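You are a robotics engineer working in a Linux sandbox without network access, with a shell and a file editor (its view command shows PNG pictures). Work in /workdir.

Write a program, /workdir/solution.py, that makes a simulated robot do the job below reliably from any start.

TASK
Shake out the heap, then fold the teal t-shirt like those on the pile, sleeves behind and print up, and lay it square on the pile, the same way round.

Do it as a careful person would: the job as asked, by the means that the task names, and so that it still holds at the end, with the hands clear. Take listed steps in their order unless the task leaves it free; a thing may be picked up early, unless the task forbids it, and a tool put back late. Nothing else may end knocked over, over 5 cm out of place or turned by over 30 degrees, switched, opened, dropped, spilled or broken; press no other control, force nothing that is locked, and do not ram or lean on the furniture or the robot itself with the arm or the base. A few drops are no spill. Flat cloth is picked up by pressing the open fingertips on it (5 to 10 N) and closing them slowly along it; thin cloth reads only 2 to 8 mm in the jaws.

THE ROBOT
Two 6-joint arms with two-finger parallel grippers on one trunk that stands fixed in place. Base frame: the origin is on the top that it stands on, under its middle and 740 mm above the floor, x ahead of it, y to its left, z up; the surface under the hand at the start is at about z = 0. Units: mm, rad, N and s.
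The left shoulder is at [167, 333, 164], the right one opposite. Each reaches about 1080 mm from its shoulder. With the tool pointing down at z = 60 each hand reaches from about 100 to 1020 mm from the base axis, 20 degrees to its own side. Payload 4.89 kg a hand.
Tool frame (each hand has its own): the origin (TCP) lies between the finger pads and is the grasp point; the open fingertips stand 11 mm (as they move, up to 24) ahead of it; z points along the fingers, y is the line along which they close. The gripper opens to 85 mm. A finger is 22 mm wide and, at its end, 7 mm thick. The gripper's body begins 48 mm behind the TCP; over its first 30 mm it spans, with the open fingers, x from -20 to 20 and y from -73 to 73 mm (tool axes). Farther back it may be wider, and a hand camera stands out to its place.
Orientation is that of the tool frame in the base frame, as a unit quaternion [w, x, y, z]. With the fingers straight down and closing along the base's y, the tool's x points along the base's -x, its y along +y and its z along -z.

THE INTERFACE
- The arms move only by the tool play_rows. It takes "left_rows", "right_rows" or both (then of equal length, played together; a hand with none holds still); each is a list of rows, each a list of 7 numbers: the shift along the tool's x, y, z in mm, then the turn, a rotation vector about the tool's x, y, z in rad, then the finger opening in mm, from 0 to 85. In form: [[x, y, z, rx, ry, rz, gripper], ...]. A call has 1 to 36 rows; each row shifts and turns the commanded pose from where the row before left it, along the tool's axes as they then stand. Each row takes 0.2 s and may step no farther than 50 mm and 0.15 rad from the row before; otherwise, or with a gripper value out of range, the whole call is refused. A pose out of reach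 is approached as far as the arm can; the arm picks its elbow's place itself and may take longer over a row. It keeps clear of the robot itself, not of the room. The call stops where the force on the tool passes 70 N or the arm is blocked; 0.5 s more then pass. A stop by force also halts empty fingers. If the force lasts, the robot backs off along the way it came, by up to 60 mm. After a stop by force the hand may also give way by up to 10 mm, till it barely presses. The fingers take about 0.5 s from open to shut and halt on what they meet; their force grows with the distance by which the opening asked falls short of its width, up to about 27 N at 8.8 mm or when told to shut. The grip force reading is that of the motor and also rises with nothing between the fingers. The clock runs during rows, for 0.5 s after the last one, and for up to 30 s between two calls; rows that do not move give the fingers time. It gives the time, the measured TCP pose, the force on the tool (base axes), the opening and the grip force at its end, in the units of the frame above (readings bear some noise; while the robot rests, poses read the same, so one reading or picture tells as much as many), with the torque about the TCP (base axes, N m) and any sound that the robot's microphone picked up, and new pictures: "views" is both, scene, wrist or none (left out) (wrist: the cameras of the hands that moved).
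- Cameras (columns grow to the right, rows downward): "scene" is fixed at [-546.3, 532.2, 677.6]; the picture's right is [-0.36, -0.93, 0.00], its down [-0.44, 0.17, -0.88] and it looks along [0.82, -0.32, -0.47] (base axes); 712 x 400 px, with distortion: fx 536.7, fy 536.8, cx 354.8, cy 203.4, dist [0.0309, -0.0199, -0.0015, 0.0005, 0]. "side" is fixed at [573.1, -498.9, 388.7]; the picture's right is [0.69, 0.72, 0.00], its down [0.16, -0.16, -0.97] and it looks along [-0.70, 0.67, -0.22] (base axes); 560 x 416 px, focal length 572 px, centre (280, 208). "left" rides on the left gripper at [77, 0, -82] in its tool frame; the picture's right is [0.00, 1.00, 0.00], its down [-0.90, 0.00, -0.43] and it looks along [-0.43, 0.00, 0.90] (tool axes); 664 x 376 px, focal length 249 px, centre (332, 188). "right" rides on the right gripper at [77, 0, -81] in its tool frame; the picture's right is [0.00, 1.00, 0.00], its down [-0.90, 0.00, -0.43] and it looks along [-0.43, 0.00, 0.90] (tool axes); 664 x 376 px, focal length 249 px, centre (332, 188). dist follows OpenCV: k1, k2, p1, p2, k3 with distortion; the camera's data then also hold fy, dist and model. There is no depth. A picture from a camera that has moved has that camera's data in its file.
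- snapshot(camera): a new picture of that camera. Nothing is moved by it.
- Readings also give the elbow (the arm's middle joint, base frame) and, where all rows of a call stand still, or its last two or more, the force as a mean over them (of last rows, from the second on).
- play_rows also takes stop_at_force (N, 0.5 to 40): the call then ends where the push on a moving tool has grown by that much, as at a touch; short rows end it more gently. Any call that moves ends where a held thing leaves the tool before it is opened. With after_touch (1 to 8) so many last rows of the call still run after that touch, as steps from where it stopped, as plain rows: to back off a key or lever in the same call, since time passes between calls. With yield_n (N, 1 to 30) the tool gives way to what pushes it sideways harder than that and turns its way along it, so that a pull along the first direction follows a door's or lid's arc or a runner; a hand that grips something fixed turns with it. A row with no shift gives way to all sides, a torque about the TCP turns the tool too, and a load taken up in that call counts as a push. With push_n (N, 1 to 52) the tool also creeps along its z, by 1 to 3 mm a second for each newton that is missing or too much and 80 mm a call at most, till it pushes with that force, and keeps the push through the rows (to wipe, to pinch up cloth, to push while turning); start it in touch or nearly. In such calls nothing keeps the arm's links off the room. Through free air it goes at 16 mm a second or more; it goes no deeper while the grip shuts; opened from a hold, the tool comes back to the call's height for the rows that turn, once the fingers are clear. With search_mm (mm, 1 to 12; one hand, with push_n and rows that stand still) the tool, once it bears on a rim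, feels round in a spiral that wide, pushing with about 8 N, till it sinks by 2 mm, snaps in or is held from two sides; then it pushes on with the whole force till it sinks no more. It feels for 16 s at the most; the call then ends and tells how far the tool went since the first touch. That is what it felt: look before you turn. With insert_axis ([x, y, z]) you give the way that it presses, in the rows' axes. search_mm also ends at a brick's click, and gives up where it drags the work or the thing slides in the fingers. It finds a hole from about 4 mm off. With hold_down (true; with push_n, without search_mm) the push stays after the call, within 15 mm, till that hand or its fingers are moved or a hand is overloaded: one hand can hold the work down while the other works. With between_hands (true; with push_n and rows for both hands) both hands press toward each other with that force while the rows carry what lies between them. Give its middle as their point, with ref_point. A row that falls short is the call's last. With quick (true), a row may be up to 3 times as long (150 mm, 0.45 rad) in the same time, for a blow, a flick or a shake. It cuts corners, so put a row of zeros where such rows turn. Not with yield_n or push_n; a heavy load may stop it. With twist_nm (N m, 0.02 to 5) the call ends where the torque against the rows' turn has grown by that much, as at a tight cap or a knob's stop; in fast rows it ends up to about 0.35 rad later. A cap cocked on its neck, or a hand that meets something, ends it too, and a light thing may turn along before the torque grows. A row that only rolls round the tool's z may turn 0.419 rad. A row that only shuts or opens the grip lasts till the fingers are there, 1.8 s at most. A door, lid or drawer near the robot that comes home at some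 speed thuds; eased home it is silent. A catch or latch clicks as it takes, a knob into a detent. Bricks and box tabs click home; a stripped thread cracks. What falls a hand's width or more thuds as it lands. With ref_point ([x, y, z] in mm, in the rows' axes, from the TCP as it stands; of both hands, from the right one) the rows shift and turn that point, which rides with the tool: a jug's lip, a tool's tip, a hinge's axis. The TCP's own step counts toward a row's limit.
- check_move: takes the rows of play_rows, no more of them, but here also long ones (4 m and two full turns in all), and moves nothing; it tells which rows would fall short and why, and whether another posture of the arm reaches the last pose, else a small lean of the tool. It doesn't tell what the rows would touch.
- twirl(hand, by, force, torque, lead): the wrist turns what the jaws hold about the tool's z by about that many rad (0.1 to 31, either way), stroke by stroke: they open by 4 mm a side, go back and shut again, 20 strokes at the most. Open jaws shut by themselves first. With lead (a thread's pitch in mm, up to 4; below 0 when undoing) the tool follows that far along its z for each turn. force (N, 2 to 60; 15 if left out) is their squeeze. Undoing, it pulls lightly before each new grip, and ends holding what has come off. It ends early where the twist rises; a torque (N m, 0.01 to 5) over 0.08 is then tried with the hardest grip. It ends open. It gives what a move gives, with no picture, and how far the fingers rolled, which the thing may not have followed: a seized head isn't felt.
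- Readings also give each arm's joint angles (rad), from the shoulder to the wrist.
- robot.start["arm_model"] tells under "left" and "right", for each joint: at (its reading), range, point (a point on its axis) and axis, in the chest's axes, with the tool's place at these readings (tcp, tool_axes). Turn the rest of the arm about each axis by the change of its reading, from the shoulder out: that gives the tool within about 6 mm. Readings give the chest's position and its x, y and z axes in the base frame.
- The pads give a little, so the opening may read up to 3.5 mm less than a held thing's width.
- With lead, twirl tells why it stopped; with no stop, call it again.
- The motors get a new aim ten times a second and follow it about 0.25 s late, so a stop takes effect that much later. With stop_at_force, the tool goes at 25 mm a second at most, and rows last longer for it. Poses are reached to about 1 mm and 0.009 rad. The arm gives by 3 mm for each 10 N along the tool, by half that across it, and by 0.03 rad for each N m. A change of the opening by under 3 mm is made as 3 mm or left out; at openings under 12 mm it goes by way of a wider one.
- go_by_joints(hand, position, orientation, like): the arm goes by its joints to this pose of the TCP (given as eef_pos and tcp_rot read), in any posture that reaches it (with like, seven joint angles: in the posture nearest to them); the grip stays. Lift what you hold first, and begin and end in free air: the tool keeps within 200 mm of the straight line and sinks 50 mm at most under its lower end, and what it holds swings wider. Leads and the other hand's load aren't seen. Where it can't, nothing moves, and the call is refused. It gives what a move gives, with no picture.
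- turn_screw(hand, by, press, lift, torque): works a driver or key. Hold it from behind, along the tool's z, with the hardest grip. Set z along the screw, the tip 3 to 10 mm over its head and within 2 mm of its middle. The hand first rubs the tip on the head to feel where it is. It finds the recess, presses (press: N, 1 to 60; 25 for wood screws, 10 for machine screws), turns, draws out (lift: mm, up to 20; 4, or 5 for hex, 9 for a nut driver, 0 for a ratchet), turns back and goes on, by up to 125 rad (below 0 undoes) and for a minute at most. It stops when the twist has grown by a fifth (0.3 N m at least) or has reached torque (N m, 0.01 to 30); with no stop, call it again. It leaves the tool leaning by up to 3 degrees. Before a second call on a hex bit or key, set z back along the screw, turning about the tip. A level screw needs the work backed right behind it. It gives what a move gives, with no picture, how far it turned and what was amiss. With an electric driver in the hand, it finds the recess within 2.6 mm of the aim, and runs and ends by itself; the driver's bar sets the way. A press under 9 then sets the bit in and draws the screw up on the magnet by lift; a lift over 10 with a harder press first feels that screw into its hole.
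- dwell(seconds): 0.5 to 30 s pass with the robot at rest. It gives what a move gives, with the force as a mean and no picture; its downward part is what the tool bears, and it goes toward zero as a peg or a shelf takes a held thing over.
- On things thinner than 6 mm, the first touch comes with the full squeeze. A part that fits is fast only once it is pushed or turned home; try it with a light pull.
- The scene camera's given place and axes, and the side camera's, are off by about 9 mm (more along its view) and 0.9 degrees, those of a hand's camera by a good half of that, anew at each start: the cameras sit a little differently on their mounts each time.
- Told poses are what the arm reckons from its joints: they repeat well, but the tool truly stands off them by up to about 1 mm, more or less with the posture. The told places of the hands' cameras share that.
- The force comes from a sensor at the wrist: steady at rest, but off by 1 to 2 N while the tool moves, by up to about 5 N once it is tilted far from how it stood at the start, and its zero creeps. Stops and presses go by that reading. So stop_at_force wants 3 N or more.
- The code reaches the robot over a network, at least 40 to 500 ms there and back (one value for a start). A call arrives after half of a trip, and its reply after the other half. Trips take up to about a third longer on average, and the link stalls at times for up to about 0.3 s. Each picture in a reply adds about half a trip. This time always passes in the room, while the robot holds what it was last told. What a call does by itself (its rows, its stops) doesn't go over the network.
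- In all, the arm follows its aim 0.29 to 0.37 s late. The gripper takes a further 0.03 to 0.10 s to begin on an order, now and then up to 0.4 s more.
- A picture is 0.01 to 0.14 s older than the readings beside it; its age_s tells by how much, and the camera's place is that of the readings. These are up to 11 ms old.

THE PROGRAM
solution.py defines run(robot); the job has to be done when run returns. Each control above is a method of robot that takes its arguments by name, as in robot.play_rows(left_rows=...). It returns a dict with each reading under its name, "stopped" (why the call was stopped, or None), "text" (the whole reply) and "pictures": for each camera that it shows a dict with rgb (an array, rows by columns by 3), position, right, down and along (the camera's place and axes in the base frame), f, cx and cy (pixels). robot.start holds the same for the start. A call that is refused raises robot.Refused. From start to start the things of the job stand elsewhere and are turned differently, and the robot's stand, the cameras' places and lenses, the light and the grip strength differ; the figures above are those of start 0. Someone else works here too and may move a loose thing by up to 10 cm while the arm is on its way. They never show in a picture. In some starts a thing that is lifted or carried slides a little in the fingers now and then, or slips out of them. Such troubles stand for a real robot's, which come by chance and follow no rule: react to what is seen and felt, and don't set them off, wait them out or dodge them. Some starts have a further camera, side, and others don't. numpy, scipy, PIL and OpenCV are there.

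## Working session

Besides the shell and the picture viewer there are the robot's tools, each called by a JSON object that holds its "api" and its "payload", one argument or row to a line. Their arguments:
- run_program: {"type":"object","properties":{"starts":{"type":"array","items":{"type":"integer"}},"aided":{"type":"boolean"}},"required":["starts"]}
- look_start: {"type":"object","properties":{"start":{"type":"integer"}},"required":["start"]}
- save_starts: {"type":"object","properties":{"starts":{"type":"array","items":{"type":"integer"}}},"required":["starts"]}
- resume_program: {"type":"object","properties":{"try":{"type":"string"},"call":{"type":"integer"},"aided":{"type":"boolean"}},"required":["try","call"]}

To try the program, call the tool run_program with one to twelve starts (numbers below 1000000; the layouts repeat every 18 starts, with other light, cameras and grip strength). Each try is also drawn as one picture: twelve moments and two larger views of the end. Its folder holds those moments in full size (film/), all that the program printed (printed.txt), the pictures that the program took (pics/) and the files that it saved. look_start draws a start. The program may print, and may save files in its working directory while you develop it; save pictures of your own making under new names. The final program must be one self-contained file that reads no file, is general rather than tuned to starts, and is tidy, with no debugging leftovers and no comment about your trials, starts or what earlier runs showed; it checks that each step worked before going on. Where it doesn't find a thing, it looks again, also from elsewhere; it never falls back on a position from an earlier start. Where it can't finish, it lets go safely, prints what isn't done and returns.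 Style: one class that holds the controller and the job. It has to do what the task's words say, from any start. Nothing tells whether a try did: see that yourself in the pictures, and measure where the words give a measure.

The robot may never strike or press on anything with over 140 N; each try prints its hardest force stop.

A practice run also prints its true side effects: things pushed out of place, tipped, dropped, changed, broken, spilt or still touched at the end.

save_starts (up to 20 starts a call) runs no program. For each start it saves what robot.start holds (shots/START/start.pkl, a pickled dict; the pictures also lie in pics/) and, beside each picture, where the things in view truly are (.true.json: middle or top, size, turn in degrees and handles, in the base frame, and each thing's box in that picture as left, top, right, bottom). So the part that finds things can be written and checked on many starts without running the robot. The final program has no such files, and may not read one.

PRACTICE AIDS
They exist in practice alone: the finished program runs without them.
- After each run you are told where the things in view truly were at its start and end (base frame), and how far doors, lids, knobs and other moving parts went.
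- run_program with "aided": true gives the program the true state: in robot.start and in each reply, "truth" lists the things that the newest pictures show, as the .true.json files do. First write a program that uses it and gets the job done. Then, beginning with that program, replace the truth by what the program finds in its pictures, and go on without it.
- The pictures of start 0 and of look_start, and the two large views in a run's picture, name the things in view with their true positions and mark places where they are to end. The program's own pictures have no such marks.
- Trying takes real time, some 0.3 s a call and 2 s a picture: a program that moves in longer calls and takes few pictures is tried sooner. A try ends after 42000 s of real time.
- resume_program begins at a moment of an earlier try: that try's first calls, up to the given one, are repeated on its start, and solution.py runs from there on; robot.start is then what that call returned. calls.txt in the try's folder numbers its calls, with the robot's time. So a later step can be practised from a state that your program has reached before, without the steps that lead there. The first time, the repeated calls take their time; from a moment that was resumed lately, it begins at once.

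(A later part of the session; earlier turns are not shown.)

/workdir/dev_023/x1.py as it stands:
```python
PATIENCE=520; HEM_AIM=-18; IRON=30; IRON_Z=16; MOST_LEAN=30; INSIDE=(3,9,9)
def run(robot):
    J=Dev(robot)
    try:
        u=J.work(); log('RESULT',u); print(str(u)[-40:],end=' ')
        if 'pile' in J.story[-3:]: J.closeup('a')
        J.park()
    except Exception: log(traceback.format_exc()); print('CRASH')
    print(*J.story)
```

{"api": "run_program", "payload": {
  "starts": [90,91,93,96,97,98,99,100,101,103,104,107],
  "aided": true
}}

```text
start 90: the program ran to its end; ended at 333 s after 181 calls; force stops 0; side effects: none; picture: runs/024_start90/film.png
truly, at the start (base frame, mm): teal t-shirt middle [126.0, 90.0, 35.0], its own corners (two of the hem, then the upper outer ends) [[207.0, 85.0, 2.0], [131.0, 67.0, 1.0], [109.0, 188.0, 1.0], [187.0, 17.0, 3.0]], the middle of its top edge [35.0, 143.0, 2.0], 17% lying open; washing tub middle [311.0, 527.0, 30.0], turned 12.0 degrees; boxed spool middle [440.0, 900.0, 315.0], turned 0.0 degrees; boxed spool middle [355.0, 907.0, 315.0], turned 0.0 degrees; folded teal t-shirt middle [381.0, -218.0, 52.0], turned -70.0 degrees; folded teal t-shirt middle [392.0, -216.0, 31.0], turned -69.0 degrees; boxed spool middle [270.0, 904.0, 315.0], turned 0.0 degrees; folded teal t-shirt middle [384.0, -211.0, 10.0], turned -72.0 degrees; boxed spool middle [610.0, 903.0, 315.0], turned 0.0 degrees; boxed spool middle [185.0, 904.0, 315.0], turned 0.0 degrees
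truly, at the end (base frame, mm): teal t-shirt middle [524.0, 37.0, 24.0], its own corners (two of the hem, then the upper outer ends) [[489.0, 221.0, 8.0], [440.0, 167.0, 2.0], [594.0, 19.0, 19.0], [591.0, -20.0, 33.0]], the middle of its top edge [600.0, -18.0, 2.0], 23% lying open; folded teal t-shirt middle [381.0, -218.0, 52.0], turned -70.0 degrees; folded teal t-shirt middle [392.0, -216.0, 31.0], turned -69.0 degrees; washing tub middle [311.0, 527.0, 30.0], turned 12.0 degrees; folded teal t-shirt middle [384.0, -211.0, 10.0], turned -72.0 degrees
None shake open diag cuffs unfold cuffs unfold fold fold half pile shake

start 91: the program ran to its end; ended at 389 s after 192 calls; force stops 0; side effects: none; picture: runs/024_start91/film.png
truly, at the start (base frame, mm): teal t-shirt middle [194.0, 160.0, 35.0], its own corners (two of the hem, then the upper outer ends) [[113.0, 165.0, 2.0], [189.0, 183.0, 1.0], [211.0, 62.0, 1.0], [133.0, 233.0, 3.0]], the middle of its top edge [285.0, 107.0, 2.0], 17% lying open; washing tub middle [328.0, 591.0, 30.0], turned -1.0 degrees; boxed spool middle [490.0, 950.0, 315.0], turned 0.0 degrees; boxed spool middle [405.0, 958.0, 315.0], turned 0.0 degrees; boxed spool middle [320.0, 954.0, 315.0], turned 0.0 degrees; boxed spool middle [235.0, 954.0, 315.0], turned 0.0 degrees; boxed spool middle [660.0, 953.0, 315.0], turned 0.0 degrees; boxed spool middle [150.0, 946.0, 315.0], turned 0.0 degrees; folded teal t-shirt middle [270.0, -270.0, 52.0], turned -92.0 degrees
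truly, at the end (base frame, mm): teal t-shirt middle [514.0, 7.0, 21.0], its own corners (two of the hem, then the upper outer ends) [[529.0, 197.0, 2.0], [430.0, 177.0, 2.0], [593.0, -65.0, 13.0], [516.0, -93.0, 28.0]], the middle of its top edge [522.0, -70.0, 1.0], 27% lying open; folded teal t-shirt middle [269.0, -270.0, 52.0], turned -93.0 degrees; folded teal t-shirt middle [278.0, -273.0, 31.0], turned -91.0 degrees; washing tub middle [328.0, 591.0, 30.0], turned -1.0 degrees; folded teal t-shirt middle [274.0, -269.0, 10.0], turned -94.0 degrees
None shake open cuffs diag cuffs unfold cuffs unfold fold fold half pile shake

start 93: the program ran to its end; ended at 492 s after 276 calls; force stops 0; side effects: none; picture: runs/024_start93/film.png
truly, at the start (base frame, mm): teal t-shirt middle [144.0, 160.0, 35.0], its own corners (two of the hem, then the upper outer ends) [[63.0, 165.0, 2.0], [139.0, 183.0, 1.0], [161.0, 62.0, 1.0], [83.0, 233.0, 3.0]], the middle of its top edge [235.0, 107.0, 2.0], 17% lying open; boxed spool middle [440.0, 950.0, 315.0], turned 0.0 degrees; washing tub middle [334.0, 582.0, 30.0], turned 0.0 degrees; boxed spool middle [355.0, 958.0, 315.0], turned 0.0 degrees; folded teal t-shirt middle [323.0, -231.0, 52.0], turned -117.0 degrees; folded teal t-shirt middle [330.0, -234.0, 31.0], turned -116.0 degrees; boxed spool middle [610.0, 953.0, 315.0], turned 0.0 degrees; folded teal t-shirt middle [327.0, -225.0, 10.0], turned -119.0 degrees
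truly, at the end (base frame, mm): teal t-shirt middle [321.0, -230.0, 73.0], its own corners (two of the hem, then the upper outer ends) [[458.0, -236.0, 81.0], [404.0, -345.0, 67.0], [365.0, -201.0, 72.0], [347.0, -272.0, 71.0]], the middle of its top edge [421.0, -282.0, 75.0], 28% lying open; folded teal t-shirt middle [323.0, -231.0, 52.0], turned -117.0 degrees; folded teal t-shirt middle [330.0, -234.0, 31.0], turned -116.0 degrees; washing tub middle [334.0, 582.0, 30.0], turned 0.0 degrees; folded teal t-shirt middle [327.0, -225.0, 10.0], turned -119.0 degrees
truly, parts that move: card box right front ear turns from 90 (shut) to 0 (open) degrees: 0 at the start, 0 to 0 on the way, 0 at the end; card box front wall turns from 90 (shut) to 0 (open) degrees: 0 at the start, 0 to 0 on the way, 0 at the end; card box right outer wall turns from 90 (shut) to 0 (open) degrees: 0 at the start, 0 to 0 on the way, 0 at the end; card box right inner wall turns from 90 (shut) to 0 (open) degrees: 0 at the start, 0 to 0 on the way, 0 at the end; card box left outer wall turns from 90 (shut) to 0 (open) degrees: 0 at the start, 0 to 0 on the way, 0 at the end; card box left inner wall turns from 90 (shut) to 0 (open) degrees: 0 at the start, 0 to 0 on the way, 0 at the end; card box left front ear turns from 90 (shut) to 0 (open) degrees: 0 at the start, 0 to 0 on the way, 0 at the end
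None shake open open diag cuffs cuffs cuffs cuffs cuffs open cuffs unfold cuffs unfold fold fold half pile

start 96: the program ran to its end; ended at 604 s after 338 calls; force stops 0; side effects: none; picture: runs/024_start96/film.png
truly, at the start (base frame, mm): teal t-shirt middle [176.0, 40.0, 35.0], its own corners (two of the hem, then the upper outer ends) [[257.0, 35.0, 2.0], [181.0, 17.0, 1.0], [159.0, 138.0, 1.0], [237.0, -33.0, 3.0]], the middle of its top edge [85.0, 93.0, 2.0], 17% lying open; washing tub middle [416.0, 493.0, 30.0], turned 9.0 degrees; folded teal t-shirt middle [315.0, -322.0, 52.0], turned -94.0 degrees; folded teal t-shirt middle [324.0, -327.0, 31.0], turned -93.0 degrees
truly, at the end (base frame, mm): teal t-shirt middle [588.0, 65.0, 7.0], its own corners (two of the hem, then the upper outer ends) [[492.0, -2.0, 12.0], [674.0, -143.0, 22.0], [352.0, -10.0, 1.0], [667.0, 310.0, 21.0]], the middle of its top edge [504.0, 230.0, 4.0], 59% lying open; folded teal t-shirt middle [315.0, -322.0, 52.0], turned -94.0 degrees; folded teal t-shirt middle [324.0, -327.0, 31.0], turned -93.0 degrees; washing tub middle [416.0, 493.0, 30.0], turned 9.0 degrees; folded teal t-shirt middle [318.0, -323.0, 10.0], turned -96.0 degrees; boxed spool middle [490.0, 850.0, 315.0], turned 0.0 degrees; boxed spool middle [405.0, 857.0, 315.0], turned 0.0 degrees; boxed spool middle [320.0, 853.0, 315.0], turned 0.0 degrees
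T: the shirt lies out of re|T: the shirt lies out of re|T: the shirt lies out of re|T: the shirt lies out of re|T: the shirt could not be s|pile (the shirt could not be spread out) shake open diag cuffs unfold cuffs unfold cuffs unfold cuffs unfold cuffs unfold cuffs unfold diag cuffs unfold cuffs unfold fold fold ! ! ! ! open cuffs diag !

start 97: the program ran to its end; ended at 306 s after 181 calls; force stops 0; side effects: none; picture: runs/024_start97/film.png
truly, at the start (base frame, mm): teal t-shirt middle [176.0, 140.0, 35.0], its own corners (two of the hem, then the upper outer ends) [[257.0, 135.0, 2.0], [181.0, 117.0, 1.0], [160.0, 238.0, 1.0], [237.0, 67.0, 3.0]], the middle of its top edge [85.0, 193.0, 2.0], 17% lying open; washing tub middle [411.0, 600.0, 30.0], turned -5.0 degrees; boxed spool middle [490.0, 950.0, 315.0], turned 0.0 degrees
truly, at the end (base frame, mm): teal t-shirt middle [518.0, 48.0, 23.0], its own corners (two of the hem, then the upper outer ends) [[458.0, 250.0, 6.0], [448.0, 224.0, 2.0], [570.0, 6.0, 13.0], [530.0, -62.0, 26.0]], the middle of its top edge [563.0, -5.0, 2.0], 22% lying open; folded teal t-shirt middle [259.0, -248.0, 52.0], turned -73.0 degrees; folded teal t-shirt middle [271.0, -243.0, 31.0], turned -72.0 degrees; washing tub middle [411.0, 600.0, 30.0], turned -5.0 degrees; folded teal t-shirt middle [264.0, -238.0, 10.0], turned -75.0 degrees
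None shake open diag cuffs unfold cuffs unfold fold fold half pile shake

start 98: the program ran to its end; ended at 249 s after 148 calls; force stops 0; side effects: none; picture: runs/024_start98/film.png
truly, at the start (base frame, mm): teal t-shirt middle [194.0, 60.0, 35.0], its own corners (two of the hem, then the upper outer ends) [[113.0, 65.0, 2.0], [189.0, 83.0, 1.0], [211.0, -38.0, 1.0], [133.0, 133.0, 3.0]], the middle of its top edge [285.0, 7.0, 2.0], 17% lying open; washing tub middle [391.0, 487.0, 30.0], turned 1.0 degrees; boxed spool middle [490.0, 850.0, 315.0], turned 0.0 degrees
truly, at the end (base frame, mm): teal t-shirt middle [514.0, -64.0, 25.0], its own corners (two of the hem, then the upper outer ends) [[467.0, 87.0, 2.0], [426.0, 44.0, 2.0], [572.0, -152.0, 19.0], [533.0, -168.0, 22.0]], the middle of its top edge [540.0, -182.0, 1.0], 23% lying open; folded teal t-shirt middle [329.0, -372.0, 52.0], turned -83.0 degrees; folded teal t-shirt middle [341.0, -367.0, 31.0], turned -81.0 degrees; washing tub middle [391.0, 487.0, 30.0], turned 1.0 degrees; folded teal t-shirt middle [338.0, -363.0, 10.0], turned -83.0 degrees; boxed spool middle [490.0, 850.0, 315.0], turned 0.0 degrees; boxed spool middle [405.0, 857.0, 315.0], turned 0.0 degrees; boxed spool middle [320.0, 853.0, 315.0], turned 0.0 degrees
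None shake open cuffs cuffs unfold fold fold half pile shake

start 99: the program ran to its end; ended at 330 s after 184 calls; force stops 0; side effects: none; picture: runs/024_start99/film.png
truly, at the start (base frame, mm): teal t-shirt middle [176.0, 40.0, 35.0], its own corners (two of the hem, then the upper outer ends) [[257.0, 35.0, 2.0], [181.0, 17.0, 1.0], [159.0, 138.0, 1.0], [237.0, -33.0, 3.0]], the middle of its top edge [85.0, 93.0, 2.0], 17% lying open; washing tub middle [397.0, 485.0, 30.0], turned -2.0 degrees
truly, at the end (base frame, mm): teal t-shirt middle [527.0, -65.0, 23.0], its own corners (two of the hem, then the upper outer ends) [[480.0, 124.0, 2.0], [445.0, 53.0, 5.0], [602.0, -115.0, 23.0], [570.0, -164.0, 12.0]], the middle of its top edge [573.0, -106.0, 3.0], 22% lying open; folded teal t-shirt middle [306.0, -354.0, 52.0], turned -78.0 degrees; folded teal t-shirt middle [319.0, -348.0, 31.0], turned -77.0 degrees; washing tub middle [397.0, 485.0, 30.0], turned -2.0 degrees; folded teal t-shirt middle [312.0, -344.0, 10.0], turned -80.0 degrees; boxed spool middle [490.0, 850.0, 315.0], turned 0.0 degrees; boxed spool middle [405.0, 857.0, 315.0], turned 0.0 degrees; boxed spool middle [320.0, 853.0, 315.0], turned 0.0 degrees
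None shake open diag cuffs unfold cuffs unfold fold fold half pile shake

start 100: the program ran to its end; ended at 609 s after 342 calls; force stops 0; side effects: none; picture: runs/024_start100/film.png
truly, at the start (base frame, mm): teal t-shirt middle [176.0, -10.0, 35.0], its own corners (two of the hem, then the upper outer ends) [[257.0, -15.0, 2.0], [181.0, -33.0, 1.0], [159.0, 88.0, 1.0], [237.0, -83.0, 3.0]], the middle of its top edge [85.0, 43.0, 2.0], 17% lying open; folded teal t-shirt middle [298.0, -344.0, 52.0], turned -114.0 degrees; folded teal t-shirt middle [306.0, -349.0, 31.0], turned -113.0 degrees; folded teal t-shirt middle [302.0, -339.0, 10.0], turned -115.0 degrees
truly, at the end (base frame, mm): teal t-shirt middle [417.0, 24.0, 7.0], its own corners (two of the hem, then the upper outer ends) [[598.0, 270.0, 11.0], [300.0, 242.0, 18.0], [243.0, -85.0, 9.0], [665.0, -102.0, 9.0]], the middle of its top edge [389.0, -72.0, 2.0], 73% lying open; folded teal t-shirt middle [298.0, -344.0, 52.0], turned -114.0 degrees; boxed spool middle [490.0, 800.0, 315.0], turned 0.0 degrees; boxed spool middle [320.0, 804.0, 315.0], turned 0.0 degrees; washing tub middle [417.0, 449.0, 30.0], turned 10.0 degrees; folded teal t-shirt middle [306.0, -349.0, 31.0], turned -113.0 degrees; folded teal t-shirt middle [302.0, -339.0, 10.0], turned -115.0 degrees; boxed spool middle [235.0, 804.0, 315.0], turned 0.0 degrees; boxed spool middle [660.0, 803.0, 315.0], turned 0.0 degrees
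T: a fold has come out aske|T: the fingers hold no clot|T: a fold has come out aske|T: the fingers hold no clot|T: the shirt could not be s|pile (the shirt could not be spread out) shake open cuffs open cuffs unfold cuffs unfold fold fold ! open cuffs diag cuffs unfold cuffs ! fold fold ! ! shake open cuffs !

start 101: the program ran to its end; ended at 458 s after 222 calls; force stops 0; side effects: none; picture: runs/024_start101/film.png
truly, at the start (base frame, mm): teal t-shirt middle [176.0, 140.0, 35.0], its own corners (two of the hem, then the upper outer ends) [[257.0, 135.0, 2.0], [181.0, 117.0, 1.0], [159.0, 238.0, 1.0], [237.0, 67.0, 3.0]], the middle of its top edge [85.0, 193.0, 2.0], 17% lying open; washing tub middle [409.0, 612.0, 30.0], turned 0.0 degrees; folded teal t-shirt middle [290.0, -273.0, 52.0], turned -90.0 degrees; folded teal t-shirt middle [302.0, -273.0, 31.0], turned -89.0 degrees
truly, at the end (base frame, mm): teal t-shirt middle [522.0, 26.0, 21.0], its own corners (two of the hem, then the upper outer ends) [[489.0, 244.0, 9.0], [459.0, 190.0, 10.0], [585.0, -12.0, 6.0], [560.0, -70.0, 15.0]], the middle of its top edge [585.0, -28.0, 7.0], 24% lying open; folded teal t-shirt middle [290.0, -273.0, 52.0], turned -90.0 degrees; folded teal t-shirt middle [302.0, -273.0, 31.0], turned -89.0 degrees; washing tub middle [409.0, 612.0, 30.0], turned 0.0 degrees; folded teal t-shirt middle [293.0, -270.0, 10.0], turned -91.0 degrees
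None shake open diag cuffs unfold cuffs unfold cuffs unfold cuffs unfold fold fold half pile shake

start 103: the program ran to its end; ended at 419 s after 241 calls; force stops 0; side effects: none; picture: runs/024_start103/film.png
truly, at the start (base frame, mm): teal t-shirt middle [194.0, 60.0, 35.0], its own corners (two of the hem, then the upper outer ends) [[113.0, 65.0, 2.0], [189.0, 83.0, 1.0], [211.0, -38.0, 1.0], [133.0, 133.0, 3.0]], the middle of its top edge [285.0, 7.0, 2.0], 17% lying open; washing tub middle [381.0, 520.0, 30.0], turned -4.0 degrees; folded teal t-shirt middle [312.0, -374.0, 52.0], turned -88.0 degrees; folded teal t-shirt middle [326.0, -372.0, 31.0], turned -87.0 degrees; folded teal t-shirt middle [317.0, -369.0, 10.0], turned -90.0 degrees
truly, at the end (base frame, mm): teal t-shirt middle [527.0, -65.0, 21.0], its own corners (two of the hem, then the upper outer ends) [[502.0, 76.0, 2.0], [416.0, 93.0, 2.0], [590.0, -141.0, 20.0], [535.0, -182.0, 22.0]], the middle of its top edge [565.0, -174.0, 1.0], 24% lying open; folded teal t-shirt middle [312.0, -374.0, 52.0], turned -88.0 degrees; folded teal t-shirt middle [326.0, -372.0, 31.0], turned -87.0 degrees; washing tub middle [381.0, 520.0, 30.0], turned -4.0 degrees; folded teal t-shirt middle [317.0, -369.0, 10.0], turned -90.0 degrees; boxed spool middle [490.0, 850.0, 315.0], turned 0.0 degrees; boxed spool middle [405.0, 857.0, 315.0], turned 0.0 degrees; boxed spool middle [320.0, 853.0, 315.0], turned 0.0 degrees
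None shake open diag cuffs diag cuffs unfold cuffs unfold cuffs unfold cuffs unfold fold fold half pile shake

start 104: the program ran to its end; ended at 610 s after 344 calls; force stops 0; side effects: none; picture: runs/024_start104/film.png
truly, at the start (base frame, mm): teal t-shirt middle [194.0, 160.0, 35.0], its own corners (two of the hem, then the upper outer ends) [[113.0, 165.0, 2.0], [189.0, 183.0, 1.0], [211.0, 62.0, 1.0], [133.0, 233.0, 3.0]], the middle of its top edge [285.0, 107.0, 2.0], 17% lying open; washing tub middle [324.0, 590.0, 30.0], turned 10.0 degrees; folded teal t-shirt middle [246.0, -202.0, 52.0], turned -119.0 degrees; boxed spool middle [490.0, 950.0, 315.0], turned 0.0 degrees; folded teal t-shirt middle [253.0, -205.0, 31.0], turned -118.0 degrees; folded teal t-shirt middle [250.0, -197.0, 10.0], turned -121.0 degrees
truly, at the end (base frame, mm): teal t-shirt middle [511.0, 188.0, 5.0], its own corners (two of the hem, then the upper outer ends) [[271.0, 351.0, 2.0], [292.0, 10.0, 8.0], [616.0, -72.0, 21.0], [600.0, 462.0, 13.0]], the middle of its top edge [526.0, 187.0, 6.0], 73% lying open; folded teal t-shirt middle [246.0, -202.0, 52.0], turned -119.0 degrees; washing tub middle [324.0, 590.0, 30.0], turned 10.0 degrees; folded teal t-shirt middle [253.0, -205.0, 31.0], turned -118.0 degrees
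truly, parts that move: card box right front ear turns from 90 (shut) to 0 (open) degrees: 0 at the start, 0 to 0 on the way, 0 at the end; card box right inner wall turns from 90 (shut) to 0 (open) degrees: 0 at the start, 0 to 0 on the way, 0 at the end; card box right wall top turns from 90 (shut) to 0 (open) degrees: 0 at the start, 0 to 0 on the way, 0 at the end; card box right outer wall turns from 90 (shut) to 0 (open) degrees: 0 at the start, 0 to 0 on the way, 0 at the end; card box front wall turns from 90 (shut) to 0 (open) degrees: 0 at the start, 0 to 0 on the way, 0 at the end; card box left outer wall turns from 90 (shut) to 0 (open) degrees: 0 at the start, 0 to 0 on the way, 0 at the end; card box left wall top turns from 90 (shut) to 0 (open) degrees: 0 at the start, 0 to 0 on the way, 0 at the end; card box left inner wall turns from 90 (shut) to 0 (open) degrees: 0 at the start, 0 to 0 on the way, 0 at the end
T: a fold has come out aske|T: the shirt could not be s|pile (the shirt could not be spread out) shake open open cuffs open cuffs unfold cuffs unfold cuffs unfold cuffs unfold diag cuffs cuffs cuffs unfold fold fold half ! shake open open cuffs !

start 107: the program ran to its end; ended at 376 s after 229 calls; force stops 0; side effects: none; picture: runs/024_start107/film.png
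truly, at the start (base frame, mm): teal t-shirt middle [194.0, 160.0, 35.0], its own corners (two of the hem, then the upper outer ends) [[113.0, 165.0, 2.0], [189.0, 183.0, 1.0], [211.0, 62.0, 1.0], [133.0, 233.0, 3.0]], the middle of its top edge [285.0, 107.0, 2.0], 17% lying open; washing tub middle [402.0, 587.0, 30.0], turned -17.0 degrees; boxed spool middle [490.0, 950.0, 315.0], turned 0.0 degrees; boxed spool middle [405.0, 957.0, 315.0], turned 0.0 degrees; boxed spool middle [320.0, 953.0, 315.0], turned 0.0 degrees; boxed spool middle [660.0, 952.0, 315.0], turned 0.0 degrees
truly, at the end (base frame, mm): teal t-shirt middle [518.0, 15.0, 19.0], its own corners (two of the hem, then the upper outer ends) [[539.0, 211.0, 9.0], [463.0, 198.0, 2.0], [575.0, -49.0, 12.0], [528.0, -113.0, 33.0]], the middle of its top edge [582.0, -106.0, 3.0], 30% lying open; folded teal t-shirt middle [265.0, -257.0, 52.0], turned -80.0 degrees; folded teal t-shirt middle [277.0, -252.0, 31.0], turned -79.0 degrees; washing tub middle [402.0, 587.0, 30.0], turned -17.0 degrees; folded teal t-shirt middle [270.0, -247.0, 10.0], turned -82.0 degrees
None shake open open open cuffs diag cuffs unfold cuffs unfold fold fold half pile shake
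```

```bash
cd /workdir && ls && wc -l dev/*.py && cat dev/build.sh && cat dev/x1.py
```

```text
dev
dev_011
dev_015
dev_020
dev_021
dev_022
dev_023
dev_024
pics
runs
shots
solution.py
start0
tmp
   472 dev/a_arm.py
   317 dev/b_see.py
   131 dev/base.py
   182 dev/c_shirt.py
     9 dev/close.py
   371 dev/core.py
   429 dev/d_job.py
    92 dev/dev.py
    12 dev/e1.py
    13 dev/e2.py
    31 dev/e3.py
    78 dev/e4.py
    28 dev/e5.py
   107 dev/e6.py
    15 dev/e7.py
    20 dev/ends.py
    30 dev/fake.py
    22 dev/flaps.py
    14 dev/hems.py
    21 dev/hooks.py
    33 dev/kin.py
    43 dev/looks.py
    13 dev/mont.py
    23 dev/sh.py
    11 dev/snap.py
    17 dev/spans.py
    31 dev/stages.py
    21 dev/unf.py
    26 dev/viz.py
    18 dev/x1.py
    10 dev/x2.py
    15 dev/x3.py
    29 dev/x4.py
  2684 total
cd /workdir; cat dev/a_arm.py dev/b_see.py dev/c_shirt.py dev/d_job.py dev/dev.py dev/$1.py > solution.py
PATIENCE=600
def pat(J):
    p=J.pile; spots=[J.corner_spot(SimpleNamespace(point=p.centre+45*p.axis+k*66*across(p.axis),outward=across(p.axis)),0,44,p.top+22) for k in (1,-1)]
    plan=J.plan_grasp(spots,lambda shut,so:{h:[J.vary(g,(0,0,40))] for h,g in shut.items()})
    if plan is None: return log('END nopat')
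    J.play(plan.way,step=130,turn=24); now=J.poses()
    J.play({h:[J.vary(now[h],(0,0,-34))] for h in HANDS},step=5.5,turn=8,check=False,stop_at_force=7)
    J.play({h:[J.vary(now[h],(0,0,30))] for h in HANDS},step=40,turn=8,check=False); J.closeup('b')
def run(robot):
    J=Dev(robot)
    try:
        u=J.work(); log('RESULT',u); print(str(u)[-40:],end=' ')
        if u is None:
            J.closeup('a'); pat(J)
            if J.state['time_s']<480: J.clear_pile(); J.look()
        J.park()
    except Exception: log(traceback.format_exc()); print('CRASH')
    print(*J.story)
```

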